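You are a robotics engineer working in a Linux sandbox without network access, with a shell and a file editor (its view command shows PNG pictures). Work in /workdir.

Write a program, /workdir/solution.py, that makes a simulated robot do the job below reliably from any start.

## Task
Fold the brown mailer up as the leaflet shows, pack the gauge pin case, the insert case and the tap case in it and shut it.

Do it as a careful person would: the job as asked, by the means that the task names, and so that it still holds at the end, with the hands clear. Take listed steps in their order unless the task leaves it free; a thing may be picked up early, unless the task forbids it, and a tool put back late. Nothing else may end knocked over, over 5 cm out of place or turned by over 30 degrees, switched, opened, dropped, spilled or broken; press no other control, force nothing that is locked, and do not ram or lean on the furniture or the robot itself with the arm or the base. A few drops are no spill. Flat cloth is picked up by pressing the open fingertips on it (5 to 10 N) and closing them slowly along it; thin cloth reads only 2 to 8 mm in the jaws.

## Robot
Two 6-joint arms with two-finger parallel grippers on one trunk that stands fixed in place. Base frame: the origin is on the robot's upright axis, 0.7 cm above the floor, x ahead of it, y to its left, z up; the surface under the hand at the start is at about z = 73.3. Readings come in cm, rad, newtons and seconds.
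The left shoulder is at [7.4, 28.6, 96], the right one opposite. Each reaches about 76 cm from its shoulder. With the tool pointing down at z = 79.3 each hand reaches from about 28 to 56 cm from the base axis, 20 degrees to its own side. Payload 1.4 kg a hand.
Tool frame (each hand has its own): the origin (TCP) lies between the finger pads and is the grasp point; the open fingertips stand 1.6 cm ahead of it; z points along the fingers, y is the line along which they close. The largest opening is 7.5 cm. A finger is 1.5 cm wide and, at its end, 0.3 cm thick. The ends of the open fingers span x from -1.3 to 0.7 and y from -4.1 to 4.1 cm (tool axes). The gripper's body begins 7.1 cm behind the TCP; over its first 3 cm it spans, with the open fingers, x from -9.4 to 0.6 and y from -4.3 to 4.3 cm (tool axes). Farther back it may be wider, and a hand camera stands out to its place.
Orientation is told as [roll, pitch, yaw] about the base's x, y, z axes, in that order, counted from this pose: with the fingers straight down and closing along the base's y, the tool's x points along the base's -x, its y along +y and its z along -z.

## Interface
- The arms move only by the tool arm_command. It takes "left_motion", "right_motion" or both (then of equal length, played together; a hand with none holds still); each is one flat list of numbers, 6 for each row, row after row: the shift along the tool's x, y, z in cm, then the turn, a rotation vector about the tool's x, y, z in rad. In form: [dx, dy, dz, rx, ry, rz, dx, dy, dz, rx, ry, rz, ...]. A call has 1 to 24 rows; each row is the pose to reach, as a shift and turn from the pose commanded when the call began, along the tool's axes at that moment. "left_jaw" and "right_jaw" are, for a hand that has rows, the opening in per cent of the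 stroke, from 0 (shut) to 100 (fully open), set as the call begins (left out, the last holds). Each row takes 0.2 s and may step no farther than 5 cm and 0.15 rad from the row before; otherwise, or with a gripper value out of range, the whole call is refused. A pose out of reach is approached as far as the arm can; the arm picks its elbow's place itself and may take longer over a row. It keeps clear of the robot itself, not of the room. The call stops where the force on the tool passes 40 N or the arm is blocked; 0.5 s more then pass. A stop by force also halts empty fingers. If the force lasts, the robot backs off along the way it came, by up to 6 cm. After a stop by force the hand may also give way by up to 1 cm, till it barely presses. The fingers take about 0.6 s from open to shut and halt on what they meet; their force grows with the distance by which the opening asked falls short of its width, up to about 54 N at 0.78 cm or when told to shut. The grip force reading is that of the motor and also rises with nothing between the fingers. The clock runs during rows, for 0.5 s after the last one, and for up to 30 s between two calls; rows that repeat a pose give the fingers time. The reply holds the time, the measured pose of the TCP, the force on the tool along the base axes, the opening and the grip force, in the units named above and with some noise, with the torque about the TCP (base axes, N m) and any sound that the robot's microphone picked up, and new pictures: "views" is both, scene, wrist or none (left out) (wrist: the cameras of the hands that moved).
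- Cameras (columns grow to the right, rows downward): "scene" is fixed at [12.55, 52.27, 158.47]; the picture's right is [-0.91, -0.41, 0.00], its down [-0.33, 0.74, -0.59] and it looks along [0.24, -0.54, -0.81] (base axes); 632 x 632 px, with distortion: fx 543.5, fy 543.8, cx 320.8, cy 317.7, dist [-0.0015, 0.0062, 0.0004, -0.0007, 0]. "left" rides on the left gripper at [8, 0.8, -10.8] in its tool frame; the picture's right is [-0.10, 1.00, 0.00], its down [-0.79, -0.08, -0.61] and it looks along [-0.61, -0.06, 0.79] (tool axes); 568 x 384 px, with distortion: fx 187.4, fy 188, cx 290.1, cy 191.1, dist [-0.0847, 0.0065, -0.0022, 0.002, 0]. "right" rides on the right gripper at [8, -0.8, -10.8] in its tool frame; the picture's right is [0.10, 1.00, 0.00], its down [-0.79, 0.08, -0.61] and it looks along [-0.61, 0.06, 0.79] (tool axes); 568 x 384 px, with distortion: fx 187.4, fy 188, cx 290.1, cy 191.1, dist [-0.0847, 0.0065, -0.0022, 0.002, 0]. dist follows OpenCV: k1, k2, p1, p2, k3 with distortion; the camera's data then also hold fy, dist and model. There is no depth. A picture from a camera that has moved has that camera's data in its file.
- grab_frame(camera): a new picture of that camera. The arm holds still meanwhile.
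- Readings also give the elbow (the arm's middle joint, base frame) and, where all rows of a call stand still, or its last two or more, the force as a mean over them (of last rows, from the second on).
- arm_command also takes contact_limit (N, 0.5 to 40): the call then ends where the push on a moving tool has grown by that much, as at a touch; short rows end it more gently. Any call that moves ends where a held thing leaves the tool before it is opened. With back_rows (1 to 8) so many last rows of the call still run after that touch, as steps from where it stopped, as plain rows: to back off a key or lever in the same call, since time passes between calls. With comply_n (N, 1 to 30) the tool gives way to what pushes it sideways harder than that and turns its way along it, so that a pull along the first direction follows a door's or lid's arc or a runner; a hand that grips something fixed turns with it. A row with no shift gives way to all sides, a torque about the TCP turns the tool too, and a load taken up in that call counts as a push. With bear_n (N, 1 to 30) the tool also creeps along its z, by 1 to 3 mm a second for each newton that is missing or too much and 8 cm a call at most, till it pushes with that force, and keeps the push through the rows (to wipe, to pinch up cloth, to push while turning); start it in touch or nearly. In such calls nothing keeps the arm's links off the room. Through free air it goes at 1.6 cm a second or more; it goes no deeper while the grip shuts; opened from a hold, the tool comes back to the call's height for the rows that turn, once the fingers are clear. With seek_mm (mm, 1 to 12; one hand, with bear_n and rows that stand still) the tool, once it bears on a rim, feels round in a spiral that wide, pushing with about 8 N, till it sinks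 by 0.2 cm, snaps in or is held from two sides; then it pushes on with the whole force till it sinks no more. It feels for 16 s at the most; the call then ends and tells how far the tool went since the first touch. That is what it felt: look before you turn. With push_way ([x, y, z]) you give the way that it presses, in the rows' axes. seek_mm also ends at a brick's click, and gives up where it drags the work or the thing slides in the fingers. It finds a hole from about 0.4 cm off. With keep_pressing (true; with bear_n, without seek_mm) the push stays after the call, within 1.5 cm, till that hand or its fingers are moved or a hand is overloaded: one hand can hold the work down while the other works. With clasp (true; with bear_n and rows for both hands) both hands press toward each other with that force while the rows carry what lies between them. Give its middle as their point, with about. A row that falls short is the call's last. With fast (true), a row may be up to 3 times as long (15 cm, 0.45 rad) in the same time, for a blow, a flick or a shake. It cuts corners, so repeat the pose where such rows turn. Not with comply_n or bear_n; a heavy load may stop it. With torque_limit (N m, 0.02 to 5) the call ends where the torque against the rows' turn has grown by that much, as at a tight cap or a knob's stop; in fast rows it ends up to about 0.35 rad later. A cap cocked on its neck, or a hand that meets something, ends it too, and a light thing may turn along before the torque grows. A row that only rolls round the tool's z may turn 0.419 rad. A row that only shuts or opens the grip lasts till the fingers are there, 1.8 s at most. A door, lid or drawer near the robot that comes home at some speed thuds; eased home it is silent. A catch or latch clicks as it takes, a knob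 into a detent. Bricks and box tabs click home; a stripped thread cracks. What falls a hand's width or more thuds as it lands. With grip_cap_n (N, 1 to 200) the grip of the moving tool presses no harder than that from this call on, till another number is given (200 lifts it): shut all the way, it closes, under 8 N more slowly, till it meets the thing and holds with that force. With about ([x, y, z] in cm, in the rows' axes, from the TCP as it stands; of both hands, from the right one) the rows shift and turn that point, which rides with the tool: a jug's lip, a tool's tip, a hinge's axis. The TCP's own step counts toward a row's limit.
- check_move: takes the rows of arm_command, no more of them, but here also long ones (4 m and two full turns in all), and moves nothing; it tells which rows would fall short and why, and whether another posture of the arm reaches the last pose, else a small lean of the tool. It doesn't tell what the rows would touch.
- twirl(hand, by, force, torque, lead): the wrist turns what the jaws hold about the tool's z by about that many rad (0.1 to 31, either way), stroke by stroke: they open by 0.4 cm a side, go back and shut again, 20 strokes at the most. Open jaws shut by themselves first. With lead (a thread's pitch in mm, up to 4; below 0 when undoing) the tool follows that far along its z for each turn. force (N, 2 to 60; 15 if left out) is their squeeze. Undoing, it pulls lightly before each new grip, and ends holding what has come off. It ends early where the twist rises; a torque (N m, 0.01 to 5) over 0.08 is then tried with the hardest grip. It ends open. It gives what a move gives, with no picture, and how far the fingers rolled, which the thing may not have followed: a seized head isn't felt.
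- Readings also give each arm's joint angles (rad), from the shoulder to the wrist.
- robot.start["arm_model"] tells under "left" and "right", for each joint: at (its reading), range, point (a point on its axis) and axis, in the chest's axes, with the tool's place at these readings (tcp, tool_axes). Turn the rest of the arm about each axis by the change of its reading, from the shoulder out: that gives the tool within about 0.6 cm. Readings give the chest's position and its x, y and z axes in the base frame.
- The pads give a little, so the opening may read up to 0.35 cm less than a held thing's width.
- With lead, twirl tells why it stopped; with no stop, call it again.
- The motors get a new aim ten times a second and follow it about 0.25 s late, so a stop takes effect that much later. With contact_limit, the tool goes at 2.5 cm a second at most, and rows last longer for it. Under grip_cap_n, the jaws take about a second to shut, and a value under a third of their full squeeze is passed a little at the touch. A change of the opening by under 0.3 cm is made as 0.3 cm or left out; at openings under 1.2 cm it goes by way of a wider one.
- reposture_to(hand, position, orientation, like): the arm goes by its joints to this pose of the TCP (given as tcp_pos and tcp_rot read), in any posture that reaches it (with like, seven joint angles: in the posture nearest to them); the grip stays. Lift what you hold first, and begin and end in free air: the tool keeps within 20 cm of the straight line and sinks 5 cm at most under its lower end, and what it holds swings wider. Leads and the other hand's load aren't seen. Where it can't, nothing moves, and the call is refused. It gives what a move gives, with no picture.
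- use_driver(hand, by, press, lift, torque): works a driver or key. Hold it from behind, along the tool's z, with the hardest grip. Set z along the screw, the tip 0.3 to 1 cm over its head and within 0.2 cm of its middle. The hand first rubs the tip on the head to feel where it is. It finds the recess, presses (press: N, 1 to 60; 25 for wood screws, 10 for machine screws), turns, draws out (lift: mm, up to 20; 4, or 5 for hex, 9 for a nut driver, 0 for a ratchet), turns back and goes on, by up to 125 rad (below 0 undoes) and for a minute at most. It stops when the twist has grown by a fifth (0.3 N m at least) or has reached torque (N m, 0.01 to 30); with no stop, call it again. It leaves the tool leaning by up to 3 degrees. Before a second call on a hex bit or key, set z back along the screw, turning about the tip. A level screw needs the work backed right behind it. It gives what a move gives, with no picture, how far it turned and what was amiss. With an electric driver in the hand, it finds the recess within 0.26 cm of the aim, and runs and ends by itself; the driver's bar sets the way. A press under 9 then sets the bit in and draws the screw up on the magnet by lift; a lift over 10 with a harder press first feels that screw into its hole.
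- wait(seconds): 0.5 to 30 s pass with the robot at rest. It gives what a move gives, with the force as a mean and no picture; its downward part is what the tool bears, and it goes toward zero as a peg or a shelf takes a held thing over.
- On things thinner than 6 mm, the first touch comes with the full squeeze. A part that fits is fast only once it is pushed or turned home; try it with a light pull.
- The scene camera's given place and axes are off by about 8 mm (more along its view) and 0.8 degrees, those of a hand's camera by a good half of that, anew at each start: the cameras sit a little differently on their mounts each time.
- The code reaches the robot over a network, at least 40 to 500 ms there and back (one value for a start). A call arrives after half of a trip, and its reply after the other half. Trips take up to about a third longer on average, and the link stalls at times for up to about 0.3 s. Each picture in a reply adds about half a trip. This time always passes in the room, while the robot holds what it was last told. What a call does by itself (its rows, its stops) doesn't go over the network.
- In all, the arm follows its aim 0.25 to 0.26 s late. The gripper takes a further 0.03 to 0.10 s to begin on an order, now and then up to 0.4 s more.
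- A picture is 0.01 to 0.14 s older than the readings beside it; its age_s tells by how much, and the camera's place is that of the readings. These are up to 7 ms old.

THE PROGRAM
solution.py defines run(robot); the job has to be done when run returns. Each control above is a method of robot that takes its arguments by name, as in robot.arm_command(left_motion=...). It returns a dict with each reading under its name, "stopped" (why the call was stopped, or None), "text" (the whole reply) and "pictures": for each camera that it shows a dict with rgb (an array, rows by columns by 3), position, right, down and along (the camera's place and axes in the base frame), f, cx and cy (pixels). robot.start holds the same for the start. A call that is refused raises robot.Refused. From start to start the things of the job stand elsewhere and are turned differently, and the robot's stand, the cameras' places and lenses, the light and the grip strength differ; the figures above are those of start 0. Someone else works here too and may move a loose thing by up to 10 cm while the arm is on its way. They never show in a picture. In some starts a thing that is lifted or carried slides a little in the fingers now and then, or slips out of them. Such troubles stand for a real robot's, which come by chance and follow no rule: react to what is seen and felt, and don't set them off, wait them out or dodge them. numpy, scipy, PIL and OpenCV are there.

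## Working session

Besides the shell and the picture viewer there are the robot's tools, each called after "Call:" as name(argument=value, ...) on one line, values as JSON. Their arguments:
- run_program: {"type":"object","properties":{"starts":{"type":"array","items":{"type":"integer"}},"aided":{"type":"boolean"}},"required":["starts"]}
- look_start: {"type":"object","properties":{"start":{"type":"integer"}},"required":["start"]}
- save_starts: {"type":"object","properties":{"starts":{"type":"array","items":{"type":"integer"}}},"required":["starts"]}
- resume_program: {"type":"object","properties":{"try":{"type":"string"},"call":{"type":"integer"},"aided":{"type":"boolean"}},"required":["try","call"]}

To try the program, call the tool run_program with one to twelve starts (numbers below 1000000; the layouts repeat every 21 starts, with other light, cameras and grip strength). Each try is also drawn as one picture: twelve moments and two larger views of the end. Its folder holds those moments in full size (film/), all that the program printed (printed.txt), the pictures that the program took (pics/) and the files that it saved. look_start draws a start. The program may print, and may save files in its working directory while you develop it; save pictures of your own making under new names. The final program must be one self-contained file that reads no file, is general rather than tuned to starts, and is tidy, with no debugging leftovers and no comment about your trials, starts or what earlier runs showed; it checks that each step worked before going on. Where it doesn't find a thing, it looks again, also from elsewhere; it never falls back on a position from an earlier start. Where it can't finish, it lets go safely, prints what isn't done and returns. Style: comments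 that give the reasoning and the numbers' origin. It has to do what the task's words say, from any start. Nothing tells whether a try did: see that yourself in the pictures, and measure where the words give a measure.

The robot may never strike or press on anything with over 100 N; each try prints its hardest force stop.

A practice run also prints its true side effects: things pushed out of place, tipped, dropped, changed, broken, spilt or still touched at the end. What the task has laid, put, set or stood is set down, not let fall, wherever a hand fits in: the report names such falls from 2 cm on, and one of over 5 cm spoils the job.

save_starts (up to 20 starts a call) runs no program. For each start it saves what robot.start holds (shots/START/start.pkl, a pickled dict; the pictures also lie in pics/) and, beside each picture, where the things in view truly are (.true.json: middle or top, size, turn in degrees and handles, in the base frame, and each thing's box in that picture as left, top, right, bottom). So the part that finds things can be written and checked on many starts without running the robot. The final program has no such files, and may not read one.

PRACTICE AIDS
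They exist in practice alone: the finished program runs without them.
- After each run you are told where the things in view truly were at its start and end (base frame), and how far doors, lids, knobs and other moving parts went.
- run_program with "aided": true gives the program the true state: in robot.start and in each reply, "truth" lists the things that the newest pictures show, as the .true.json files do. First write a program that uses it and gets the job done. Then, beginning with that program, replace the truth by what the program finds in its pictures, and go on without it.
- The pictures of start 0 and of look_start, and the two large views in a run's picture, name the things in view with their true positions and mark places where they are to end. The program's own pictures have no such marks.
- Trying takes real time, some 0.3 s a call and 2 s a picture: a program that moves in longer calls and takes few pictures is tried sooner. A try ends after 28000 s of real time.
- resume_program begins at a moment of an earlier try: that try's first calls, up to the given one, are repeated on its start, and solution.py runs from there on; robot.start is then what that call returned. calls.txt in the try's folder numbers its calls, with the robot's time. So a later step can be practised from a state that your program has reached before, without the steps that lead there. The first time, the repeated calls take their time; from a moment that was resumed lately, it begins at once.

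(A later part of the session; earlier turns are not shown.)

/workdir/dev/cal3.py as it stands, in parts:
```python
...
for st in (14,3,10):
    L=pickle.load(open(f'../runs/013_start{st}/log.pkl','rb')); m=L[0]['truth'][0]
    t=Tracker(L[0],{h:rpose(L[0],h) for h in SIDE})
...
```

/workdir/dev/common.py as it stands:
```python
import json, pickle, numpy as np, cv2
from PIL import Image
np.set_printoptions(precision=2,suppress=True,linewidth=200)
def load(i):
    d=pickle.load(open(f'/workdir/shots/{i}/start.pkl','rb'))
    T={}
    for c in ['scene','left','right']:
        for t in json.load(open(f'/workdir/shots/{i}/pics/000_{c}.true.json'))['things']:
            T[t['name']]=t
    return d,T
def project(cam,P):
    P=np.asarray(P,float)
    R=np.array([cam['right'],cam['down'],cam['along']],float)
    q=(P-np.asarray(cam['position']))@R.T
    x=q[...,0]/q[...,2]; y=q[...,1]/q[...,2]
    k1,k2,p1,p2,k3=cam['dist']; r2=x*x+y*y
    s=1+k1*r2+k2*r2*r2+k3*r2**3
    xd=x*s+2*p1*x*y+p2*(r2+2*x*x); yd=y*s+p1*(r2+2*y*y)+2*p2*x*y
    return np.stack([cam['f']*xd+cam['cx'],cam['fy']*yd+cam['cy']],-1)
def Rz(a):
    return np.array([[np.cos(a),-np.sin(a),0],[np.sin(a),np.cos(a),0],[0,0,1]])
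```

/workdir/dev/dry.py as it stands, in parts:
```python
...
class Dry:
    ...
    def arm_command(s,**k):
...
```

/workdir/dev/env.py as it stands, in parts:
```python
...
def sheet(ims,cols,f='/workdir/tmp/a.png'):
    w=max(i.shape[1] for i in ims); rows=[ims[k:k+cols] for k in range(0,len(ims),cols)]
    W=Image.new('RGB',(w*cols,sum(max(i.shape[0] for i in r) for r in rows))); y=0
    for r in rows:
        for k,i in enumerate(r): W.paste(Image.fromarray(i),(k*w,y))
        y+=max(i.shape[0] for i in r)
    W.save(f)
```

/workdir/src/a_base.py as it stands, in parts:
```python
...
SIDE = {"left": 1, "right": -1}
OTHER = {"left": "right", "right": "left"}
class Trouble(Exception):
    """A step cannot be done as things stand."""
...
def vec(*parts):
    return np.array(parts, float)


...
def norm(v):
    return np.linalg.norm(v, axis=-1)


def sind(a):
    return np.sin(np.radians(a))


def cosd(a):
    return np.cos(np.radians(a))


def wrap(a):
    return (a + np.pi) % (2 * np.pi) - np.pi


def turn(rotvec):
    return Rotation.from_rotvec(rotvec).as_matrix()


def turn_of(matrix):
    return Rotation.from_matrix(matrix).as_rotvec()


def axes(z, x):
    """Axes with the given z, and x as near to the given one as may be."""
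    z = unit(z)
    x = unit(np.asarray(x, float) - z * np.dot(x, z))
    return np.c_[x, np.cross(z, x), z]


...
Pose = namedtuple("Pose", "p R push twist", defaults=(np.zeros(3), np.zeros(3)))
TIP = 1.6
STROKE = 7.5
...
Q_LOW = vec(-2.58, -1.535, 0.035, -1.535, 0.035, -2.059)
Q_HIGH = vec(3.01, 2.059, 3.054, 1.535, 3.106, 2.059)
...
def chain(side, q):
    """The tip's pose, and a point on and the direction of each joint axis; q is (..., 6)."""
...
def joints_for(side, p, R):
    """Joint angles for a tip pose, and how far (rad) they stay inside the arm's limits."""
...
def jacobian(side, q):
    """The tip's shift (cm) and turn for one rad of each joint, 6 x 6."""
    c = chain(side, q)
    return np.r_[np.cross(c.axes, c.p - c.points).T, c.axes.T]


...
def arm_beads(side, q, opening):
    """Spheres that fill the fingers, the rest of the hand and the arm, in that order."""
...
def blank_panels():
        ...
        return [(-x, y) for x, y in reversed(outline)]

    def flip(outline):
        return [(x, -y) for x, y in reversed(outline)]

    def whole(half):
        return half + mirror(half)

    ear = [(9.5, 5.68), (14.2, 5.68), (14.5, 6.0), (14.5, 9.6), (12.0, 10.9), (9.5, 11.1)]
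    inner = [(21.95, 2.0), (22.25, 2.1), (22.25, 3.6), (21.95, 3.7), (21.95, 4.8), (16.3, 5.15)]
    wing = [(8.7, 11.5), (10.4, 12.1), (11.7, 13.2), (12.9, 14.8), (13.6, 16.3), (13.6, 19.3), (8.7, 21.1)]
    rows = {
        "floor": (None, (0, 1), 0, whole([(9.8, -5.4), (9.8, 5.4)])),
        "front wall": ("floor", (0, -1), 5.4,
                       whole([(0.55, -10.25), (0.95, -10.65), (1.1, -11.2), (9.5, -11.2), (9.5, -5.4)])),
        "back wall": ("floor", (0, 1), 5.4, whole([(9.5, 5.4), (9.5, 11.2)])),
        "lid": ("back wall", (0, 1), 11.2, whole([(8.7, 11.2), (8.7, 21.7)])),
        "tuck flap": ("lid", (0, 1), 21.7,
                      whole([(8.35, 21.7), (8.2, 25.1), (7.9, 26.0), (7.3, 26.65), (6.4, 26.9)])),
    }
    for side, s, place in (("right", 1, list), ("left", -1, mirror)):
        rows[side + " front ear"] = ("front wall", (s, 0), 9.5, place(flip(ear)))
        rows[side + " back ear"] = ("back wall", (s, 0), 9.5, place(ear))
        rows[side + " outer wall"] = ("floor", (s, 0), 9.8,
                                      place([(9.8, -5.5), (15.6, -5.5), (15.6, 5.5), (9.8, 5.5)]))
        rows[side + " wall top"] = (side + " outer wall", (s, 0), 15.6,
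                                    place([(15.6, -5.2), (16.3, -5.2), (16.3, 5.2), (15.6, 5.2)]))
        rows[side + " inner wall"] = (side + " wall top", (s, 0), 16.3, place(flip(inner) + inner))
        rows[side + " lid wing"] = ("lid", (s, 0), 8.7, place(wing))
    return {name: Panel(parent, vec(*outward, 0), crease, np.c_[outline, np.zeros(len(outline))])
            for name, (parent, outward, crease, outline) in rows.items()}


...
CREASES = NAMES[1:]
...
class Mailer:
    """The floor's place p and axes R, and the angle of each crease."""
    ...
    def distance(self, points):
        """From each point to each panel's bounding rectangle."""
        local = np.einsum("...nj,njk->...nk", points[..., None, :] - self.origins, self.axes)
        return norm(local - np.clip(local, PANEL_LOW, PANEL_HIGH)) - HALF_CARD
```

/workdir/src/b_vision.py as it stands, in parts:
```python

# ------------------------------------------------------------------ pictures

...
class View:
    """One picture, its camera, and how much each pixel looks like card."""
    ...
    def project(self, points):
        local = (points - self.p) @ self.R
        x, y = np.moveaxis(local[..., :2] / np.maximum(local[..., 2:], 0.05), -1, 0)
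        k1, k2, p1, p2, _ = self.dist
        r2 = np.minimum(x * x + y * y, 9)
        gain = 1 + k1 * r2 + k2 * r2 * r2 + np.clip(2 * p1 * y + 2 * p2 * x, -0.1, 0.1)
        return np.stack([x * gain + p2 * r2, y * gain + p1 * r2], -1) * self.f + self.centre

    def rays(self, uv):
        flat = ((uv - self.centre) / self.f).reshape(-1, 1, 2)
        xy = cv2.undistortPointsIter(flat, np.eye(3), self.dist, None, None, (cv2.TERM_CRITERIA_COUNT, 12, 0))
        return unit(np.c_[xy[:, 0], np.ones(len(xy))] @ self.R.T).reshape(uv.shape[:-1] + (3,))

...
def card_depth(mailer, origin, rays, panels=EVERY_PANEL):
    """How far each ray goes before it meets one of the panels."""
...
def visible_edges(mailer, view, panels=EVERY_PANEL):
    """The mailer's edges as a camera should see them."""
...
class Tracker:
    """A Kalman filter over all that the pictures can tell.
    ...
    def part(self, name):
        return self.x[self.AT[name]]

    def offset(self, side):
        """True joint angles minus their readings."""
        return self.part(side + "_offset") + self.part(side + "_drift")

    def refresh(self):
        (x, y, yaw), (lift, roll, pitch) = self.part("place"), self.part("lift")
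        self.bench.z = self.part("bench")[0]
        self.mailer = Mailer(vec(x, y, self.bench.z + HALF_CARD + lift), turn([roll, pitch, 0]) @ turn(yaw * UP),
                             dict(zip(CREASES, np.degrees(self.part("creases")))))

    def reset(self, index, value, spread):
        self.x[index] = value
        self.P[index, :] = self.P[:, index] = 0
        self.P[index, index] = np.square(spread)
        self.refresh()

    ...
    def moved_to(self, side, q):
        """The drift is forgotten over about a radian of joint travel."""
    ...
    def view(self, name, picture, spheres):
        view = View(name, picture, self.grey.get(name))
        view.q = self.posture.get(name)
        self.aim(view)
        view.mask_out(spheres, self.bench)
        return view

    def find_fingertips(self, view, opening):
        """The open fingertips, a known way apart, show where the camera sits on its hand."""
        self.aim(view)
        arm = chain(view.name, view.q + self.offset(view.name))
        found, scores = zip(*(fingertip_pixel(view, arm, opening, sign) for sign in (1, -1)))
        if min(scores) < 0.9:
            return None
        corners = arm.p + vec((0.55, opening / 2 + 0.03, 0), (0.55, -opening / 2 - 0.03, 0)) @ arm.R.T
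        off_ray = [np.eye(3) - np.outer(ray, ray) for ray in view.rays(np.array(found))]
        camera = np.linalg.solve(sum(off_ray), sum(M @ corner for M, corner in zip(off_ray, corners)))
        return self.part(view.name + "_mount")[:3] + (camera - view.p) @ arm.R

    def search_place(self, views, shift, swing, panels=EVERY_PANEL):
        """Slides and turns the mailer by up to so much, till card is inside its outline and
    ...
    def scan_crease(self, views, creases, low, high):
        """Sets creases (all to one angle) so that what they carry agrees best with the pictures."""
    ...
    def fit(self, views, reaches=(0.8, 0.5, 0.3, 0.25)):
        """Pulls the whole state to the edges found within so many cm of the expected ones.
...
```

View /workdir/tmp/a.png

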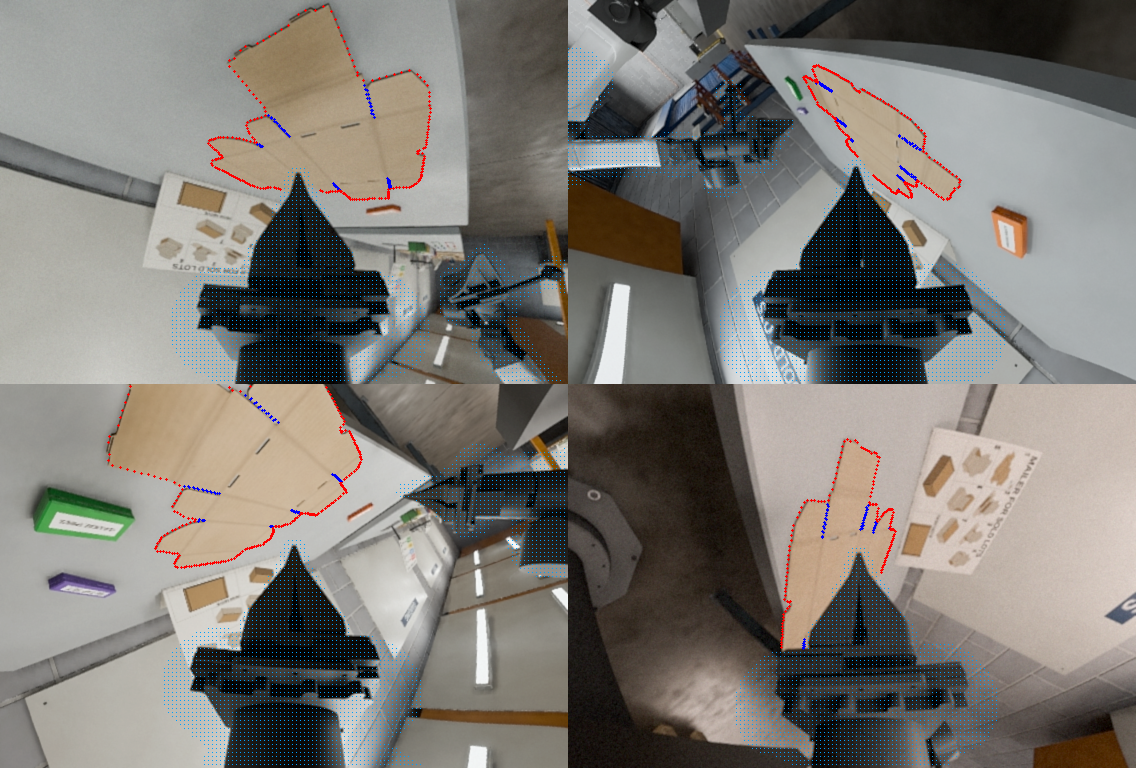

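```bash
cd /workdir/src && python3 - <<'EOF'
s=open('a_base.py').read()
s=s.replace("(14.5, 9.6), (12.0, 10.9), (9.5, 11.1)]","(14.5, 9.5), (12.0, 10.85), (9.5, 11.08)]").replace("[(21.95, 2.0), (22.25, 2.1), (22.25, 3.6), (21.95, 3.7), (21.95, 4.8), (16.3, 5.15)]","[(21.98, 1.7), (22.25, 1.8), (22.25, 3.8), (21.98, 3.9), (21.98, 4.82), (16.3, 5.15)]").replace("(8.2, 25.1), (7.9, 26.0), (7.3, 26.65), (6.4, 26.9)","(8.15, 25.0), (7.8, 25.95), (7.2, 26.55), (6.3, 26.9)").replace("[(9.8, -5.5), (15.6, -5.5), (15.6, 5.5), (9.8, 5.5)]","[(9.8, -5.55), (15.6, -5.55), (15.6, 5.55), (9.8, 5.55)]")
open('a_base.py','w').write(s)
s=open('b_vision.py').read()
s=s.replace("vec((0.55, opening / 2 + 0.03, 0), (0.55, -opening / 2 - 0.03, 0))","vec((0.55, opening / 2 + 0.07, 0), (0.55, -opening / 2 - 0.07, 0))")
open('b_vision.py','w').write(s)
EOF
cat > c_motion.py <<'EOF'


# ------------------------------------------------------------------ moving

# The joints are springs with friction. Each stops short of its aim by LAG (rad) and gives way
# by 1 rad for STIFFNESS (N cm), so aims are set ahead by the lag and by the load to be borne.
LAG = vec(5.5, 20, 14, 14, 13.5, 13) / 1000
STIFFNESS = vec(8000, 8000, 8000, 1200, 1000, 1000)
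FINGERS_DOWN = np.diag([-1.0, 1.0, -1.0])
CHEST_LOW, CHEST_HIGH = vec(-10, -42, 84), vec(16, 42, 89.5)
ARM_GAP = 2.0   # the robot refuses to bring its arms much nearer to each other than this


def between(a, b, share):
    return Pose(a.p + (b.p - a.p) * share, a.R @ turn(turn_of(a.R.T @ b.R) * share),
                a.push + (b.push - a.push) * share, a.twist + (b.twist - a.twist) * share)


def apart(a, b):
    return norm(a.p - b.p), norm(turn_of(a.R.T @ b.R))


def shifted(pose, by):
    return Pose(pose.p + by, pose.R)


class Arm:
    """What one arm reads, where it is wanted, and what it has been told for that."""

    def __init__(self, side, reply):
        self.side = side
        self.read(reply)
        self.told = self.goal = self.reading
        self.loaded = self.q.copy()
        self.heading = np.zeros(6)
        self.lead = np.array([-LAG, LAG])

    def read(self, reply):
        R = Rotation.from_euler("xyz", reply[self.side + "_tcp_rot"]).as_matrix() @ FINGERS_DOWN
        self.reading = Pose(reply[self.side + "_tcp_pos"] + TIP * R[:, 2], R)
        self.q = np.delete(reply[self.side + "_joint angles"], 2)   # the third entry is no real joint
        self.opening = reply[self.side + "_gripper_width"]
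        self.force = np.array(reply[self.side + "_wrist_force"])

    def ahead(self):
        return self.lead.mean(0) + self.heading * (self.lead[1] - self.lead[0]) / 2

    def aim_for(self, goal, offset):
        """The pose to command next so that the hand truly comes to the goal."""
        q, room = joints_for(self.side, goal.p, goal.R)
        if room < -0.03:
            raise Trouble(f"the {self.side} hand cannot reach {goal.p.round()}")
        loaded = q - offset + jacobian(self.side, q).T @ np.r_[goal.push, goal.twist] / STIFFNESS
        self.heading = np.clip(self.heading + (loaded - self.loaded) / 0.003, -1, 1)
        self.loaded, self.goal = loaded, goal
        return Pose(*chain(self.side, np.clip(loaded + self.ahead(), Q_LOW + 0.01, Q_HIGH - 0.01))[:2])

    def learn(self):
        """After a move through free air: corrects the lead by what is still missing."""
        miss = self.loaded - self.q
        if abs(miss).max() > 0.04:
            # Too much for friction: after a stop the robot counts from a pose of its own choice.
            self.told = Pose(*chain(self.side, self.q + self.ahead())[:2])
        else:
            self.lead += 0.8 * miss * [self.heading < -0.9, self.heading > 0.9]
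            middle, half = self.lead.mean(0), np.clip((self.lead[1] - self.lead[0]) / 2, 0.5 * LAG, 1.8 * LAG)
            self.lead = np.array([middle - half, middle + half])
        self.heading = np.where(abs(miss) > 0.002, np.sign(miss), self.heading)


class Cell:
    """The robot together with what is known of its surroundings."""

    def __init__(self, robot):
        self.robot = robot
        self.arms = {side: Arm(side, robot.start) for side in SIDE}
        self.tracker = Tracker(robot.start, {side: arm.reading for side, arm in self.arms.items()})
        self.bench = self.tracker.bench
        self.obstacles = {}
        self.take(robot.start)

    @property
    def mailer(self):
        return self.tracker.mailer

    def take(self, reply):
        self.reply = reply
        for side, arm in self.arms.items():
            arm.read(reply)

    def joints(self, side):
        return self.arms[side].q + self.tracker.offset(side)

    def pose(self, side):
        """Where the hand truly is, as far as is known."""
        return Pose(*chain(side, self.joints(side))[:2])

    def beads(self, side):
        return arm_beads(side, self.joints(side), self.arms[side].opening)

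    def views(self, *cameras):
        for side, arm in self.arms.items():
            self.tracker.moved_to(side, arm.q)
        spheres = np.vstack([self.beads(side) for side in SIDE])
        return [self.tracker.view(name, self.robot.grab_frame(camera=name)["pictures"][name], spheres)
                for name in cameras or ("left", "right", "scene")]

    def move(self, paths, speed=5.0, jaws=None, **options):
        """Takes hands along straight lines through their lists of poses, in step, at so many
        cm/s (a radian counts as 14 cm). jaws gives openings in cm. False if the robot stopped."""
        jaws = jaws or {}
        legs = max(len(path) for path in paths.values())
        aims = {side: [self.arms[side].told] for side in paths}
        for leg in range(legs):
            ends = {side: (self.arms[side].goal, path[min(leg, len(path) - 1)]) for side, path in paths.items()}
            length = max(max(apart(a, b)[0] + 0.3 * norm(a.push - b.push), 14 * apart(a, b)[1])
                         for a, b in ends.values())
            count = int(length / (0.2 * speed)) + 1
            for share in np.arange(1, count + 1) / count:
                steps = {side: (aims[side][-1], self.arms[side].aim_for(between(a, b, share), self.tracker.offset(side)))
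                         for side, (a, b) in ends.items()}
                # A row may step 5 cm and 0.15 rad at most.
                parts = int(max(max(apart(a, b)[0] / 4.5, apart(a, b)[1] / 0.135) for a, b in steps.values())) + 1
                for side, (a, b) in steps.items():
                    aims[side] += [between(a, b, k / parts) for k in range(1, parts + 1)]
        aims = {side: rows[1:] for side, rows in aims.items()}
        while any(aims.values()):
            # Rotation vectors get ambiguous near half a turn, so a call turns by 2 rad at most.
            count = min([24] + [k for side, rows in aims.items() for k, row in enumerate(rows[:24])
                                if apart(self.arms[side].told, row)[1] > 2])
            if not self.send({side: rows[:count] for side, rows in aims.items()}, jaws, options):
                return False
            aims, jaws = {side: rows[count:] for side, rows in aims.items()}, {}
        return True

    def send(self, aims, jaws, options):
        call = {side + "_jaw": float(np.clip(100 * opening / STROKE, 0, 100)) for side, opening in jaws.items()}
        for side, rows in aims.items():
            p, R = self.arms[side].told[:2]
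            call[side + "_motion"] = [float(v) for row in rows for v in np.r_[
                (row.p - TIP * row.R[:, 2] - p + TIP * R[:, 2]) @ R, turn_of(R.T @ row.R)]]
        self.take(self.robot.arm_command(**call, **options))
        cut_short = bool(self.reply["stopped"]) or "out of reach" in self.reply["text"]
        for side, rows in aims.items():
            arm = self.arms[side]
            arm.told = rows[-1]
            if self.reply["stopped"] or f"{side} hand out of reach" in self.reply["text"]:
                arm.told, arm.goal, arm.loaded = arm.reading, self.pose(side), arm.q
        return not cut_short

    def grip(self, side, opening, **options):
        """Sets the jaws and gives them a second."""
        self.move({side: [self.arms[side].goal] * 4}, jaws={side: opening}, **options)
        return self.arms[side].opening

    def settle(self, *sides, within=0.12):
        """Works off what friction has left of a move through free air."""
        for attempt in range(4):
            off = [side for side in sides if apart(self.pose(side), self.arms[side].goal)[0] > within]
            for side in off:
                arm = self.arms[side]
                arm.learn()
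                wanted = joints_for(side, *arm.goal[:2])[0] - self.tracker.offset(side)
                arm.heading = np.where(abs(wanted - arm.q) > 0.002, np.sign(wanted - arm.q), arm.heading)
                arm.loaded = wanted
            if not off:
                return
            self.move({side: [self.arms[side].goal] * 2 for side in off})

    def clearance(self, side, q, opening, mailer=None, first=0):
        """The least gap between an arm at the postures q, from its bead `first` on, and all else."""
        spheres = arm_beads(side, q, opening)[..., first:, :]
        centre, radius = spheres[..., :3], spheres[..., 3]
        others = np.vstack([self.beads(OTHER[side]) + [0, 0, 0, ARM_GAP - 1], *self.obstacles.values()])
        square = (centre ** 2).sum(-1)[..., None] - 2 * centre @ others[:, :3].T + (others[:, :3] ** 2).sum(-1)
        gaps = [centre[..., 2] - self.bench.z, norm(centre - np.clip(centre, CHEST_LOW, CHEST_HIGH)),
                (np.sqrt(abs(square)) - others[:, 3]).min(-1), (mailer or self.mailer).distance(centre).min(-1)]
        return (np.min(gaps, 0) - radius).min(-1)

    def route(self, side, start, end, opening):
        """Postures from start to end that keep 1.5 cm from everything, except next to the two ends."""
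        tight = self.clearance(side, np.array([start, end]), opening)

        def line(a, b, step=0.035):
            return np.linspace(a, b, int(norm((a - b) * [1, 1, 1, 0.6, 0.5, 0.3]) / step) + 2)

        def free(a, b):
            for q in (line(a, b, 0.15), line(a, b)):
                need = np.minimum(tight[0] + 4 * norm(q - start), tight[1] + 4 * norm(q - end)) - 0.4
                if (self.clearance(side, q, opening) < np.minimum(need, 1.5)).any():
                    return False
            return True

        # Two trees of free straight lines grow from the ends till one line joins them.
        rng = np.random.default_rng(0)
        trees, way = ([[start]], [[end]]), [start, end] if free(start, end) else None
        for attempt in range(600):
            if way:
                break
            own, other = trees[attempt % 2], trees[1 - attempt % 2]
            branch = own[rng.integers(len(own))]
            toward = (PARKED, (start + end) / 2)[rng.integers(2)]
            q = branch[-1] + (toward - branch[-1]) * rng.random() + rng.normal(0, rng.uniform(0.05, 0.45), 6)
            q = np.clip(q, Q_LOW + 0.08, Q_HIGH - 0.08)
            if free(branch[-1], q):
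                own.append(branch + [q])
                partner = min(other, key=lambda known: norm(known[-1] - q))
                if free(q, partner[-1]):
                    way = (own[-1] + partner[::-1])[::1 - 2 * (attempt % 2)]
        if not way:
            raise Trouble(f"no free way for the {side} hand")
        k = 1
        while k < len(way) - 1:
            if free(way[k - 1], way[k + 1]):
                del way[k]
            else:
                k += 1
        return np.concatenate([line(a, b, 0.06)[1:] for a, b in zip(way, way[1:])])

    def travel(self, side, goal, opening=None):
        """Takes a hand through free air to a pose, around whatever is in the way."""
        arm = self.arms[side]
        end, room = joints_for(side, goal.p, goal.R)
        if room < 0:
            raise Trouble(f"the {side} hand cannot reach {goal.p.round()}")
        start = np.clip(self.joints(side), Q_LOW, Q_HIGH)
        way = chain(side, self.route(side, start, end, max(arm.opening, opening or 0)))
        self.tracker.moved_to(side, end - self.tracker.offset(side))
        if not self.move({side: [Pose(p, R) for p, R in zip(way.p, way.R)] + [goal]}, 22,
                         {} if opening is None else {side: opening}):
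            raise Trouble(f"the {side} hand was stopped on its way")
        self.settle(side, within=0.8)


# A posture high up on the arm's own side, from which its camera overlooks the middle of the bench.
PARKED = vec(0.1, 0.25, 1.6, 1.05, 1.35, -0.6)
EOF
cd ../dev && cat > harness.py <<'EOF'

import pickle,builtins,base64,traceback,zlib,time
np.set_printoptions(precision=2,suppress=True,linewidth=200)
OUT=open('out.txt','w')
def print(*a): builtins.print(*a,file=OUT,flush=True)
def short(n): return ''.join(w[0] for w in n.split()).upper() if n!='lid' else 'LID'
class Spy:
    def __init__(s,r): s.r=r; s.start=r.start; s.Refused=r.Refused; s.log=[dict(r.start)]; s.n=globals().get('CALL',0); s.cell=None; s.marks={}; s.T={}; s.eat(r.start)
    def eat(s,d):
        for t in d.get('truth') or []: s.T[t['name'].replace('brown mailer ','')]=dict(t,n=s.n)
    def __getattr__(s,name):
        def f(**k):
            d=getattr(s.r,name)(**k); s.n+=1; s.eat(d); e=dict(d); e['n']=s.n
            if name=='grab_frame': e={**{a:b for a,b in s.cell.reply.items() if a!='pictures'},**e}; e['x']=s.cell.tracker.x.copy(); e['P']=s.cell.tracker.P.astype(float)
            e['pictures']={n:{**p,'rgb':cv2.imencode('.jpg',p['rgb'][...,::-1],[1,96,cv2.IMWRITE_JPEG_SAMPLING_FACTOR,cv2.IMWRITE_JPEG_SAMPLING_FACTOR_444])[1]} for n,p in (d.get('pictures') or {}).items()}
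            s.log.append(e)
            odd=[l for l in d['text'].split('\n') if not l.startswith(('left_','right_','left j','right j','time','chest','stop','gripper_'))]
            if name=='arm_command' and (odd or d['stopped']): print('  !!',s.n,d['stopped'],*[o[:200] for o in odd])
            return d
        return f
def mark(c,name):
    r,rep=c.robot,c.reply; r.marks[r.n]=zlib.compress(pickle.dumps(dict(arms={h:{k:(tuple(v) if isinstance(v,Pose) else v) for k,v in a.__dict__.items()} for h,a in c.arms.items()},
        tr={k:v for k,v in c.tracker.__dict__.items() if k not in('mailer','bench')},bench=c.bench.__dict__,cell={k:v for k,v in c.__dict__.items() if k not in('robot','reply','arms','tracker','bench')})))
    print('== MARK',r.n,name,'t',rep['time_s'],'cpu',round(time.process_time()))
def restore(c,blob):
    S=pickle.loads(zlib.decompress(blob))
    for h,a in S['arms'].items(): c.arms[h].__dict__.update({k:(Pose(*v) if isinstance(v,tuple) else v) for k,v in a.items()})
    c.tracker.__dict__.update(S['tr']); c.bench.__dict__.update(S['bench']); c.__dict__.update(S['cell']); c.tracker.refresh()
def tell(c,tag=''):
    T=c.robot.T; m=T.get('brown mailer',{}); M=c.mailer
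    print('  >>',c.robot.n,tag,M.p.round(1),round(np.degrees(wrap(M.yaw))),'|',*m.get('centre',[]),m.get('yaw'),m.get('tilt'),' '.join(f"{short(n)}={M.angles[n]:.0f}/{T.get(n,{}).get('now',np.nan):.0f}"+('?' if T.get(n,{}).get('n',-9)<c.robot.n-3 else '') for n in CREASES if abs(T.get(n,{}).get('now',0))>=3 or abs(M.angles[n])>=3))
def hand(c,h,tag=''):
    M=c.mailer; p=c.pose(h); g=c.arms[h].goal
    print('   ',c.robot.n,h[0],tag,'at',((p.p-M.p)@M.R).round(1),'err',((p.p-g.p)@M.R).round(1),np.degrees(turn_of(p.R@g.R.T)@M.R).round(0),'F',(c.arms[h].force@M.R).round(0),'T',(np.array(c.reply[h+'_torque'])@M.R*100).round(0),'w',c.arms[h].opening)
def snap(c,tag='',*cams):
    c.views(*(cams or ['scene'])); tell(c,tag)
def run(robot):
    spy=Spy(robot); c=spy.cell=Cell(spy)
    if 'STATE' in globals(): restore(c,base64.b64decode(STATE)); c.take(robot.start)
    try: main(c); mark(c,'end')
    except Exception: print(traceback.format_exc()[-900:])
    finally: pickle.dump(spy.log,open('log.pkl','wb')); pickle.dump(spy.marks,open('marks.pkl','wb'))
EOF
cat > mk.py <<'EOF'
# usage: mk.py exp.py [run call]  -> solution.py = src + harness + exp (+ state of that mark)
import sys,glob,pickle,base64
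s=''.join(open(f).read() for f in sorted(glob.glob('../src/[a-y]_*.py')))+open('harness.py').read()
if len(sys.argv)>2:
    r=sys.argv[2].split('_'); d=glob.glob(f'../runs/{int(r[0]):03d}_start'+(r[1] if r[1:] else '*'))[0]
    s+=f"CALL={sys.argv[3]}\nSTATE={base64.b64encode(pickle.load(open(d+'/marks.pkl','rb'))[int(sys.argv[3])])}\n"
open('../solution.py','w').write(s+open(sys.argv[1]).read())
EOF
cat > pics.py <<'EOF'
# usage: pics.py run[_start] cols scale n n n ...  (call numbers; suffix o = overlay of the state believed after that look)
exec(open('env.py').read())
r=sys.argv[1].split('_'); d=glob.glob(f'../runs/{int(r[0]):03d}_start'+(r[1] if r[1:] else '*'))[0]; L=pickle.load(open(d+'/log.pkl','rb')); ims=[]; k=float(sys.argv[3])
for a in sys.argv[4:]:
    e=[e for e in L if e.get('n')==int(a)][0]
    for n,p in e['pictures'].items():
        im=cv2.imdecode(p['rgb'],1)[...,::-1]; im=(255*(im/255)**.8).astype('uint8')
        for u,s in zip(*e.get('edges',((),()))): cv2.circle(im,tuple(np.round(u).astype(int)),0 if n=='scene' else 1,(255,0,0) if s else (0,0,255),-1)
        if n=='scene':
            v=View(n,{**p,'rgb':im}); x=e['x'][Tracker.AT['place']]; u=v.project(vec(x[0],x[1],79)); h=v.f[0]/norm(v.p-vec(x[0],x[1],79))*21; z=192/h
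            im=cv2.warpAffine(im,np.array([[z,0,284-z*u[0]],[0,z,192-z*u[1]]]),(568,384),flags=cv2.INTER_CUBIC)
        im=cv2.resize(im,None,fx=k,fy=k,interpolation=cv2.INTER_AREA); cv2.putText(im,a+n[0],(3,14),0,.5,(255,255,0)); ims.append(im)
sheet(ims,int(sys.argv[2]))
EOF
cat > out.sh <<'EOF'
cd /workdir; n=$(ls runs | tail -1 | cut -c1-3); for d in runs/${n}_*; do echo $d; tail -${1:-70} $d/out.txt; done; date
EOF
cat >> harness.py <<'EOF'
_fit=Tracker.fit
def _spyfit(t,views,*a,**k):
    r=_fit(t,views,*a,**k)
    for v in views:
        if hasattr(v,'entry'): e=visible_edges(t.mailer,v); v.entry['edges']=(e.uv.astype(np.float32),e.silhouette)
    return r
Tracker.fit=_spyfit
_views=Cell.views
def _spyviews(c,*a):
    V=_views(c,*a)
    for v,e in zip(V,c.robot.log[-len(V):]): v.entry=e
    return V
Cell.views=_spyviews
EOF
```

```text
(no output)
```

```bash
cd /workdir/src && cat > d_survey.py <<'EOF'


# ------------------------------------------------------------------ finding things

def survey(cell):
    """Finds the flat blank, and uses it as a chart to measure the errors of arms and cameras."""
    tracker = cell.tracker
    for side in sorted(SIDE, key=lambda side: -SIDE[side] * cell.pose(side).p[1]):
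        cell.travel(side, Pose(*chain(side, PARKED)[:2]), STROKE)
    views = cell.views()
    tracker.grey = {view.name: view.grey for view in views}
    for view in views[:2]:
        mount = tracker.find_fingertips(view, cell.arms[view.name].opening)
        print(mount)
        tracker.reset(tracker.AT[view.name + "_mount"][:3], mount, 0.06)
        tracker.aim(view)
    tracker.reset(tracker.AT["place"], [41, 8, 0], [2, 2, 0.1])
    print(tracker.search_place(views, 18, np.pi), tracker.fit(views, WIDE))
    for z, x, tip in (((0, 0, -1), (0, 1, 0), (38, 13, 8)), ((0.7, 0, -1), (0, 1, 0), (36, 14, 10)),
                      ((0.1, -0.8, -1), (-1, 0, 0), (37, 11, 10)), ((0.2, -0.3, -1), (-1, 0.6, 0), (40, 13, 7))):
        for side, s in SIDE.items():
            flip = vec(1, s, 1)
            cell.travel(side, Pose(tip * flip + cell.bench.z * UP, axes(z * flip, x * flip)))
        print(tracker.fit(cell.views(*SIDE), WIDE))


WIDE = (2.5, 1.5, 1.0, 0.6, 0.4, 0.25, 0.25)


def look(cell, *cameras, shift=0.0, creases=None, held=False):
    """Brings the mailer's state up to date. It may have slid by `shift`, and each of `creases`
    may lie anywhere in its (low, high)."""
    tracker = cell.tracker
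    views = cell.views(*cameras)
    creases = creases or {}
    if shift:
        tracker.reset(tracker.AT["place"], tracker.part("place"), [shift, shift, 0.08 * shift])
        tracker.reset(tracker.AT["lift"], 0, [0.3, 0.05, 0.03] if held else [0.02, 0.003, 0.002])
    if shift >= 1:
        steady = ~np.any([~EVERY_PANEL] + [CARRIED[name] for name in creases], 0)
        tracker.search_place(views, shift, 0.1 * shift, steady)
    for name, (low, high) in creases.items():
        tracker.scan_crease(views, [name] + [name.replace("wall top", "inner wall")] * ("top" in name), low, high)
    return tracker.fit(views, WIDE[2:])
EOF
cd ../dev && cat > x1.py <<'EOF'
def main(c):
    survey(c); tell(c,'survey'); h='left'
    c.travel('right',c.mailer.pose((16,-8,7),(-.5,0,-1),(1,0,0)))
    def at(roll,z=0,F=0,T=0,w=7.5):
        piv=vec(-4.5,-4.3,.15+z)
        return c.mailer.pose(piv+w/2*vec(0,-cosd(roll),sind(roll)),(.15,-sind(roll),-cosd(roll)),(-1,0,0),(0,0,-F),(-T,0,0))
    c.travel(h,at(-3,1.5)); look(c); c.settle(h); hand(c,h); mark(c,'hover')
    c.move({h:[at(-3,0,0)]},2); hand(c,h)
    c.move({h:[at(-3,0,5)]},2); hand(c,h)
    c.move({h:[at(-3,0,12,15)]},2); hand(c,h); snap(c,'press',h)
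    c.grip(h,0,grip_cap_n=8); hand(c,h); snap(c,'squeeze',h,'right')
    for roll in (2,8,14,20):
        c.move({h:[at(roll,0,12,40,c.arms[h].opening)]},2); hand(c,h); snap(c,roll,h)
    snap(c,'','right')
EOF
python3 mk.py x1.py; python3 -c "
exec(open('env.py').read())
c=chain('left',PARKED); print(c.p,c.R,c.R@[-.61,0,.79])"
```

```text
[42.03 24.81 94.74] [[-0.71  0.67  0.21]
 [ 0.63  0.74 -0.24]
 [-0.32 -0.04 -0.95]] [ 0.6  -0.57 -0.55]
```

```bash
cd /workdir/dev && sed -i 's/^PARKED = .*/PARKED = joints_for("left", vec(35, 22, 96), axes((0.05, -0.05, -1), (-0.45, 1, 0)))[0]/' ../src/c_motion.py && cat > dry.py <<'EOF'
# kinematic dry run of solution.py with pictures rendered from the model: dry.py start
import runpy,sys,os,pickle,numpy as np
from common import load
d,T=load(int(sys.argv[1])); os.chdir('/workdir/tmp'); g={'__name__':'sol'}; exec(compile(open('/workdir/solution.py').read(),'solution.py','exec'),g); globals().update({k:v for k,v in g.items() if k!='print'})
class Dry:
    Refused=RuntimeError
    def __init__(s):
        s.start=s.d=d; m=T['brown mailer']; s.m=Mailer(vec(*m['centre']),turn(np.radians(m['yaw'])*UP)); s.c=Cell(s)
        if 'STATE' in g:
            restore(s.c,base64.b64decode(STATE)); s.m=s.c.mailer
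        s.P={h:a.told for h,a in s.c.arms.items()}; s.start=s.arm_command()
    def arm_command(s,**k):
        e=s.d=dict(s.d,stopped=None,text=''); e['time_s']+=.5+.2*max([0]+[len(k.get(h+'_motion',[]))//6 for h in SIDE])
        if k: e['pictures']={}
        for h in SIDE:
            p,R=s.P[h][:2]
            if h+'_motion' in k:
                m=np.array(k[h+'_motion'][-6:]); Q=R@turn(m[3:]); p,R=p-TIP*R[:,2]+R@m[:3]+TIP*Q[:,2],Q; s.P[h]=Pose(p,R)
            q=joints_for(h,p,R)[0]; q=np.clip(np.delete(e[h+'_joint angles'],2),q-LAG,q+LAG); p,R=chain(h,q)[:2]
            e[h+'_joint angles']=np.insert(q,2,0); e[h+'_tcp_pos']=p-TIP*R[:,2]; e[h+'_tcp_rot']=Rotation.from_matrix(R@FINGERS_DOWN).as_euler('xyz')
            if h+'_jaw' in k: e[h+'_gripper_width']=max(.26,k[h+'_jaw']*.075)
        return e
    def wait(s,**k): return s.d
    def grab_frame(s,camera):
        v=View(camera,d['pictures'][camera]); v.q=np.delete(s.d.get(camera+'_joint angles',np.zeros(7)),2); s.c.tracker.aim(v)
        uv=np.stack(np.meshgrid(np.arange(.5,v.light.shape[1],2),np.arange(.5,v.light.shape[0],2)),-1)
        hit=np.isfinite(card_depth(s.m,v.p,v.rays(uv).reshape(-1,3))).reshape(uv.shape[:2]); im=cv2.resize(np.uint8(np.where(hit[...,None],[180,155,120],[165,165,165])),None,fx=2,fy=2)
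        if camera in SIDE:
            a=chain(camera,v.q+s.c.tracker.offset(camera))
            for sg in (1,-1): cv2.fillConvexPoly(im,cv2.convexHull(np.int32(16*v.project(a.p+((vec((0.55,0.03,0),(0.55,0.2,0),(0.6,0.65,-2.4),(-2.8,0,-2.4),(-0.7,0,-0.15))+[0,s.d[camera+'_gripper_width']/2,0])*[1,sg,1])@a.R.T))),(30,30,30),cv2.LINE_AA,4)
        return dict(pictures={camera:{**d['pictures'][camera],'rgb':im}},text='',stopped=None)
run(Dry())
EOF
python3 mk.py x1.py && time python3 dry.py 3; cat ../tmp/out.txt
```

```text
  !! 1 None 
  !! 2 None 
[ 0.07  0.01 -0.23]
[ 0.08 -0.03 -0.23]
0.646117 0.942
  !! 6 None 
  !! 7 None 
0.9509803921568627
  !! 10 None 
  !! 11 None 
0.9366666666666666
  !! 14 None 
  !! 15 None 
0.9476439790575916
  !! 18 None 
  !! 19 None 
0.952247191011236
  >> 21 survey [41.9  0.8 74.5] -110 | None None 
  !! 22 None 
  !! 23 None 
    26 l  at [-4.4 -8.1  1.5] err [ 0. -0. -0.] [-0. -0. -0.] F [ 1. -0. -0.] T [ 5. -0. -0.] w 7.5
== MARK 26 hover t 40.500000000000014 cpu 3
  !! 27 None 
    27 l  at [-4.4 -8.1 -0. ] err [ 0.1 -0.   0. ] [-0. -0. -0.] F [ 1. -0. -0.] T [ 5. -0. -0.] w 7.5
  !! 28 None 
    28 l  at [-4.6 -9.1 -1.1] err [-0.1 -1.  -1. ] [-2.  0. -0.] F [ 1. -0. -0.] T [ 5. -0. -0.] w 7.5
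  !! 29 None 
    29 l  at [ -5.  -11.3  -2.5] err [-0.5 -3.2 -2.4] [-6.  1. -0.] F [ 1. -0. -0.] T [ 5. -0. -0.] w 7.5
  >> 30 press [41.9  0.8 74.5] -110 | None None 
  !! 31 None 
    31 l  at [ -5.  -11.3  -2.5] err [-0.5 -3.2 -2.4] [-6.  1. -0.] F [ 1. -0. -0.] T [ 5. -0. -0.] w 0.26
  >> 33 squeeze [41.9  0.8 74.5] -110 | None None 
  !! 34 None 
    34 l  at [-5.  -7.9 -2.8] err [-0.5 -3.5 -2.9] [-7.  0.  0.] F [ 1. -0. -0.] T [ 5. -0. -0.] w 0.26
  >> 35 2 [41.9  0.8 74.5] -110 | None None 
  !! 36 None 
    36 l  at [-4.8 -7.  -2.8] err [-0.3 -2.6 -2.9] [-5.  0.  0.] F [ 1. -0. -0.] T [ 5. -0. -0.] w 0.26
  >> 37 8 [41.9  0.8 74.5] -110 | None None 
  !! 38 None 
    38 l  at [-4.7 -6.2 -2.9] err [-0.2 -1.8 -3.1] [-4. -0. -0.] F [ 1. -0. -0.] T [ 5. -0. -0.] w 0.26
  >> 39 14 [41.9  0.8 74.5] -110 | None None 
  !! 40 None 
    40 l  at [-4.6 -5.4 -3.1] err [-0.1 -1.  -3.3] [-2. -0. -0.] F [ 1. -0. -0.] T [ 5. -0. -0.] w 0.26
  >> 41 20 [41.9  0.8 74.5] -110 | None None 
  >> 42  [41.9  0.8 74.5] -110 | None None 
== MARK 42 end t 52.5 cpu 4
real	0m3.256s
user	0m4.035s
sys	0m0.132s
```

```bash
cd /workdir/dev && sed -i "s/if not l.startswith/if l and not l.startswith/" harness.py && python3 mk.py x1.py
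```

```text
(no output)
```

Call:
run_program(starts=[3], aided=true)

```text
start 3: the program ran to its end; ended at 8 s after 5 calls; force stops 0; side effects: none; picture: runs/014_start3/film.png
truly, at the start (base frame, cm): brown mailer middle [42.0, 0.8, 74.2], turned -110.0 degrees; gauge pin case middle [44.8, -24.6, 74.9], turned -126.0 degrees; brown mailer inside top [42.4, 0.6, 74.4], turned -110.0 degrees; insert case middle [55.7, 45.8, 74.9], turned -39.0 degrees; tap case middle [61.0, -29.6, 74.9], turned -155.0 degrees; brown mailer front wall middle [34.2, 3.6, 74.2], turned to 0.0 degrees (shut 90.0, open 0.0); brown mailer left front ear middle [38.4, 14.7, 74.2], turned to -0.0 degrees (shut 90.0, open 0.0); brown mailer right front ear middle [30.3, -7.6, 74.2], turned to -0.0 degrees (shut 90.0, open 0.0); brown mailer left outer wall middle [46.4, 12.8, 74.2], turned to -0.0 degrees (shut 90.0, open 0.0); brown mailer left wall top middle [47.5, 15.8, 74.2], turned to 0.0 degrees (shut 90.0, open 0.0); brown mailer right outer wall middle [37.7, -11.2, 74.2], turned to -0.0 degrees (shut 90.0, open 0.0); brown mailer left inner wall middle [48.6, 18.8, 74.2], turned to 0.0 degrees (shut 90.0, open 0.0); brown mailer right wall top middle [36.6, -14.3, 74.2], turned to 0.0 degrees (shut 90.0, open 0.0); brown mailer back wall middle [49.8, -2.1, 74.2], turned to -0.0 degrees (shut 90.0, open 0.0); brown mailer right inner wall middle [35.5, -17.2, 74.2], turned to 0.0 degrees (shut 90.0, open 0.0); brown mailer left back ear middle [53.7, 9.1, 74.2], turned to 0.0 degrees (shut 90.0, open 0.0)
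truly, at the end (base frame, cm): brown mailer middle [42.0, 0.8, 74.2], turned -110.0 degrees; gauge pin case middle [44.8, -24.6, 74.9], turned -126.0 degrees; brown mailer inside top [42.4, 0.6, 74.4], turned -110.0 degrees; insert case middle [55.7, 45.8, 74.9], turned -39.0 degrees; tap case middle [61.0, -29.6, 74.9], turned -155.0 degrees; brown mailer right inner wall middle [35.5, -17.2, 74.2], turned to 0.0 degrees (shut 90.0, open 0.0); brown mailer right wall top middle [36.6, -14.3, 74.2], turned to 0.0 degrees (shut 90.0, open 0.0); brown mailer left front ear middle [38.4, 14.7, 74.2], turned to -0.0 degrees (shut 90.0, open 0.0); brown mailer right outer wall middle [37.7, -11.2, 74.2], turned to -0.0 degrees (shut 90.0, open 0.0); brown mailer right back ear middle [45.6, -13.2, 74.2], turned to 0.0 degrees (shut 90.0, open 0.0); brown mailer left inner wall middle [48.6, 18.8, 74.2], turned to 0.0 degrees (shut 90.0, open 0.0); brown mailer left wall top middle [47.5, 15.8, 74.2], turned to 0.0 degrees (shut 90.0, open 0.0); brown mailer left outer wall middle [46.4, 12.8, 74.2], turned to -0.0 degrees (shut 90.0, open 0.0); brown mailer right front ear middle [30.3, -7.6, 74.2], turned to -0.0 degrees (shut 90.0, open 0.0); brown mailer front wall middle [34.2, 3.6, 74.2], turned to 0.0 degrees (shut 90.0, open 0.0); brown mailer right lid wing middle [53.8, -15.0, 74.2], turned to 0.0 degrees (shut 90.0, open 0.0)
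truly, parts that move: brown mailer front wall turns from 90 (shut) to 0 (open) degrees: 0 at the start, 0 to 0 on the way, 0 at the end; brown mailer left front ear turns from 90 (shut) to 0 (open) degrees: -0 at the start, -0 to -0 on the way, -0 at the end; brown mailer right front ear turns from 90 (shut) to 0 (open) degrees: -0 at the start, -0 to -0 on the way, -0 at the end; brown mailer left outer wall turns from 90 (shut) to 0 (open) degrees: -0 at the start, -0 to -0 on the way, -0 at the end; brown mailer left wall top turns from 90 (shut) to 0 (open) degrees: 0 at the start, 0 to 0 on the way, 0 at the end; brown mailer right outer wall turns from 90 (shut) to 0 (open) degrees: -0 at the start, -0 to -0 on the way, -0 at the end; brown mailer left inner wall turns from 90 (shut) to 0 (open) degrees: 0 at the start, 0 to 0 on the way, 0 at the end; brown mailer right wall top turns from 90 (shut) to 0 (open) degrees: 0 at the start, 0 to 0 on the way, 0 at the end
solution.py:378: RuntimeWarning: invalid value encountered in cast
  x, y = np.clip((start[:2] + way[:, :2] * far[:, None]) * 10 + 300.5, 0, 599).astype(int).T
```

```bash
cd /workdir/dev && sh out.sh
```

```text
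runs/014_start3
None
[-0.53 -0.29 -0.59]
Traceback (most recent call last):
  File "solution.py", line 986, in run
    try: main(c); mark(c,'end')
         ~~~~^^^
  File "solution.py", line 1003, in main
    survey(c); tell(c,'survey'); h='left'
    ~~~~~~^^^
  File "solution.py", line 920, in survey
    print(tracker.search_place(views, 18, np.pi), tracker.fit(views, WIDE))
          ~~~~~~~~~~~~~~~~~~~~^^^^^^^^^^^^^^^^^^
  File "solution.py", line 566, in search_place
    edges = visible_edges(mailer, view, panels)
  File "solution.py", line 400, in visible_edges
    depth = card_depth(mailer, view.p, np.r_[sight, unit(point + 0.55 * across - view.p)])
  File "solution.py", line 379, in card_depth
    depth = np.where(PANEL_MASKS[k, y, x] & (far > 0) & (far < depth), far, depth)
                     ~~~~~~~~~~~^^^^^^^^^
IndexError: index -9223372036854775808 is out of bounds for axis 1 with size 600

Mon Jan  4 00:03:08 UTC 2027
```

```bash
cd /workdir/src && python3 - <<'EOF'
s=open('d_survey.py').read()
a=s.index('    views = cell.views()\n    tracker.grey'); b=s.index('WIDE = ')
s=s[:a]+'''    rounds = [cell.views()]
    tracker.grey = {view.name: view.grey for view in rounds[0]}
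    for z, x, tip in (((0, 0, -1), (0, 1, 0), (38, 13, 8)), ((0.7, 0, -1), (0, 1, 0), (36, 14, 10)),
                      ((0.1, -0.8, -1), (-1, 0, 0), (37, 11, 10)), ((0.2, -0.3, -1), (-1, 0.6, 0), (40, 13, 7))):
        for side, s in SIDE.items():
            flip = vec(1, s, 1)
            cell.travel(side, Pose(tip * flip + cell.bench.z * UP, axes(z * flip, x * flip)))
        rounds.append(cell.views(*SIDE))
    for k, side in enumerate(SIDE):
        mounts = [tracker.find_fingertips(views[k], cell.arms[side].opening) for views in rounds]
        mounts = [mount for mount in mounts if mount is not None]
        print(len(mounts), np.median(mounts, 0), np.std(mounts, 0))
        if mounts:
            tracker.reset(tracker.AT[side + "_mount"][:3], np.median(mounts, 0), 0.06)
    tracker.reset(tracker.AT["place"], [41, 8, 0], [2, 2, 0.1])
    tracker.search_place(rounds[0], 18, np.pi)
    for views in rounds:
        for view in views[:2]:
            tracker.moved_to(view.name, view.q)
        tracker.fit(views, WIDE)


'''+s[b:]
open('d_survey.py','w').write(s)
EOF
sed -i 's/if min(scores) < 0.9:/if min(scores) < 0.8:/' b_vision.py; cd ../dev; python3 mk.py x1.py; wc ../src/*
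```

```text
  257  1551 10769 ../src/a_base.py
  409  2569 21060 ../src/b_vision.py
  236  1440 11768 ../src/c_motion.py
   49   289  2426 ../src/d_survey.py
  951  5849 46023 total
```

Call:
run_program(starts=[3], aided=true)

```text
start 3: the program ran to its end; ended at 35 s after 21 calls; force stops 0; side effects: none; picture: runs/015_start3/film.png
truly, at the start (base frame, cm): brown mailer middle [42.0, 0.8, 74.2], turned -110.0 degrees; gauge pin case middle [44.8, -24.6, 74.9], turned -126.0 degrees; brown mailer inside top [42.4, 0.6, 74.4], turned -110.0 degrees; insert case middle [55.7, 45.8, 74.9], turned -39.0 degrees; tap case middle [61.0, -29.6, 74.9], turned -155.0 degrees; brown mailer front wall middle [34.2, 3.6, 74.2], turned to 0.0 degrees (shut 90.0, open 0.0); brown mailer left front ear middle [38.4, 14.7, 74.2], turned to -0.0 degrees (shut 90.0, open 0.0); brown mailer right front ear middle [30.3, -7.6, 74.2], turned to -0.0 degrees (shut 90.0, open 0.0); brown mailer left outer wall middle [46.4, 12.8, 74.2], turned to -0.0 degrees (shut 90.0, open 0.0); brown mailer left wall top middle [47.5, 15.8, 74.2], turned to 0.0 degrees (shut 90.0, open 0.0); brown mailer right outer wall middle [37.7, -11.2, 74.2], turned to -0.0 degrees (shut 90.0, open 0.0); brown mailer left inner wall middle [48.6, 18.8, 74.2], turned to 0.0 degrees (shut 90.0, open 0.0); brown mailer right wall top middle [36.6, -14.3, 74.2], turned to 0.0 degrees (shut 90.0, open 0.0); brown mailer back wall middle [49.8, -2.1, 74.2], turned to -0.0 degrees (shut 90.0, open 0.0); brown mailer right inner wall middle [35.5, -17.2, 74.2], turned to 0.0 degrees (shut 90.0, open 0.0); brown mailer left back ear middle [53.7, 9.1, 74.2], turned to 0.0 degrees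 (shut 90.0, open 0.0)
truly, at the end (base frame, cm): brown mailer middle [42.0, 0.8, 74.2], turned -110.0 degrees; gauge pin case middle [44.8, -24.6, 74.9], turned -126.0 degrees; brown mailer inside top [42.4, 0.6, 74.4], turned -110.0 degrees; insert case middle [55.7, 45.8, 74.9], turned -39.0 degrees; tap case middle [61.0, -29.6, 74.9], turned -155.0 degrees; brown mailer left front ear middle [38.4, 14.7, 74.2], turned to -0.0 degrees (shut 90.0, open 0.0); brown mailer right wall top middle [36.6, -14.3, 74.2], turned to 0.0 degrees (shut 90.0, open 0.0); brown mailer right outer wall middle [37.7, -11.2, 74.2], turned to -0.0 degrees (shut 90.0, open 0.0); brown mailer right inner wall middle [35.5, -17.2, 74.2], turned to 0.0 degrees (shut 90.0, open 0.0); brown mailer right back ear middle [45.6, -13.2, 74.2], turned to 0.0 degrees (shut 90.0, open 0.0); brown mailer left outer wall middle [46.4, 12.8, 74.2], turned to -0.0 degrees (shut 90.0, open 0.0); brown mailer left wall top middle [47.5, 15.8, 74.2], turned to 0.0 degrees (shut 90.0, open 0.0); brown mailer left inner wall middle [48.6, 18.8, 74.2], turned to 0.0 degrees (shut 90.0, open 0.0); brown mailer right front ear middle [30.3, -7.6, 74.2], turned to -0.0 degrees (shut 90.0, open 0.0); brown mailer front wall middle [34.2, 3.6, 74.2], turned to 0.0 degrees (shut 90.0, open 0.0); brown mailer right lid wing middle [53.8, -15.0, 74.2], turned to 0.0 degrees (shut 90.0, open 0.0)
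truly, parts that move: brown mailer front wall turns from 90 (shut) to 0 (open) degrees: 0 at the start, 0 to 0 on the way, 0 at the end; brown mailer left front ear turns from 90 (shut) to 0 (open) degrees: -0 at the start, -0 to -0 on the way, -0 at the end; brown mailer right front ear turns from 90 (shut) to 0 (open) degrees: -0 at the start, -0 to -0 on the way, -0 at the end; brown mailer left outer wall turns from 90 (shut) to 0 (open) degrees: -0 at the start, -0 to -0 on the way, -0 at the end; brown mailer left wall top turns from 90 (shut) to 0 (open) degrees: 0 at the start, 0 to 0 on the way, 0 at the end; brown mailer right outer wall turns from 90 (shut) to 0 (open) degrees: -0 at the start, -0 to -0 on the way, -0 at the end; brown mailer left inner wall turns from 90 (shut) to 0 (open) degrees: 0 at the start, 0 to 0 on the way, 0 at the end; brown mailer right wall top turns from 90 (shut) to 0 (open) degrees: 0 at the start, 0 to 0 on the way, 0 at the end
```

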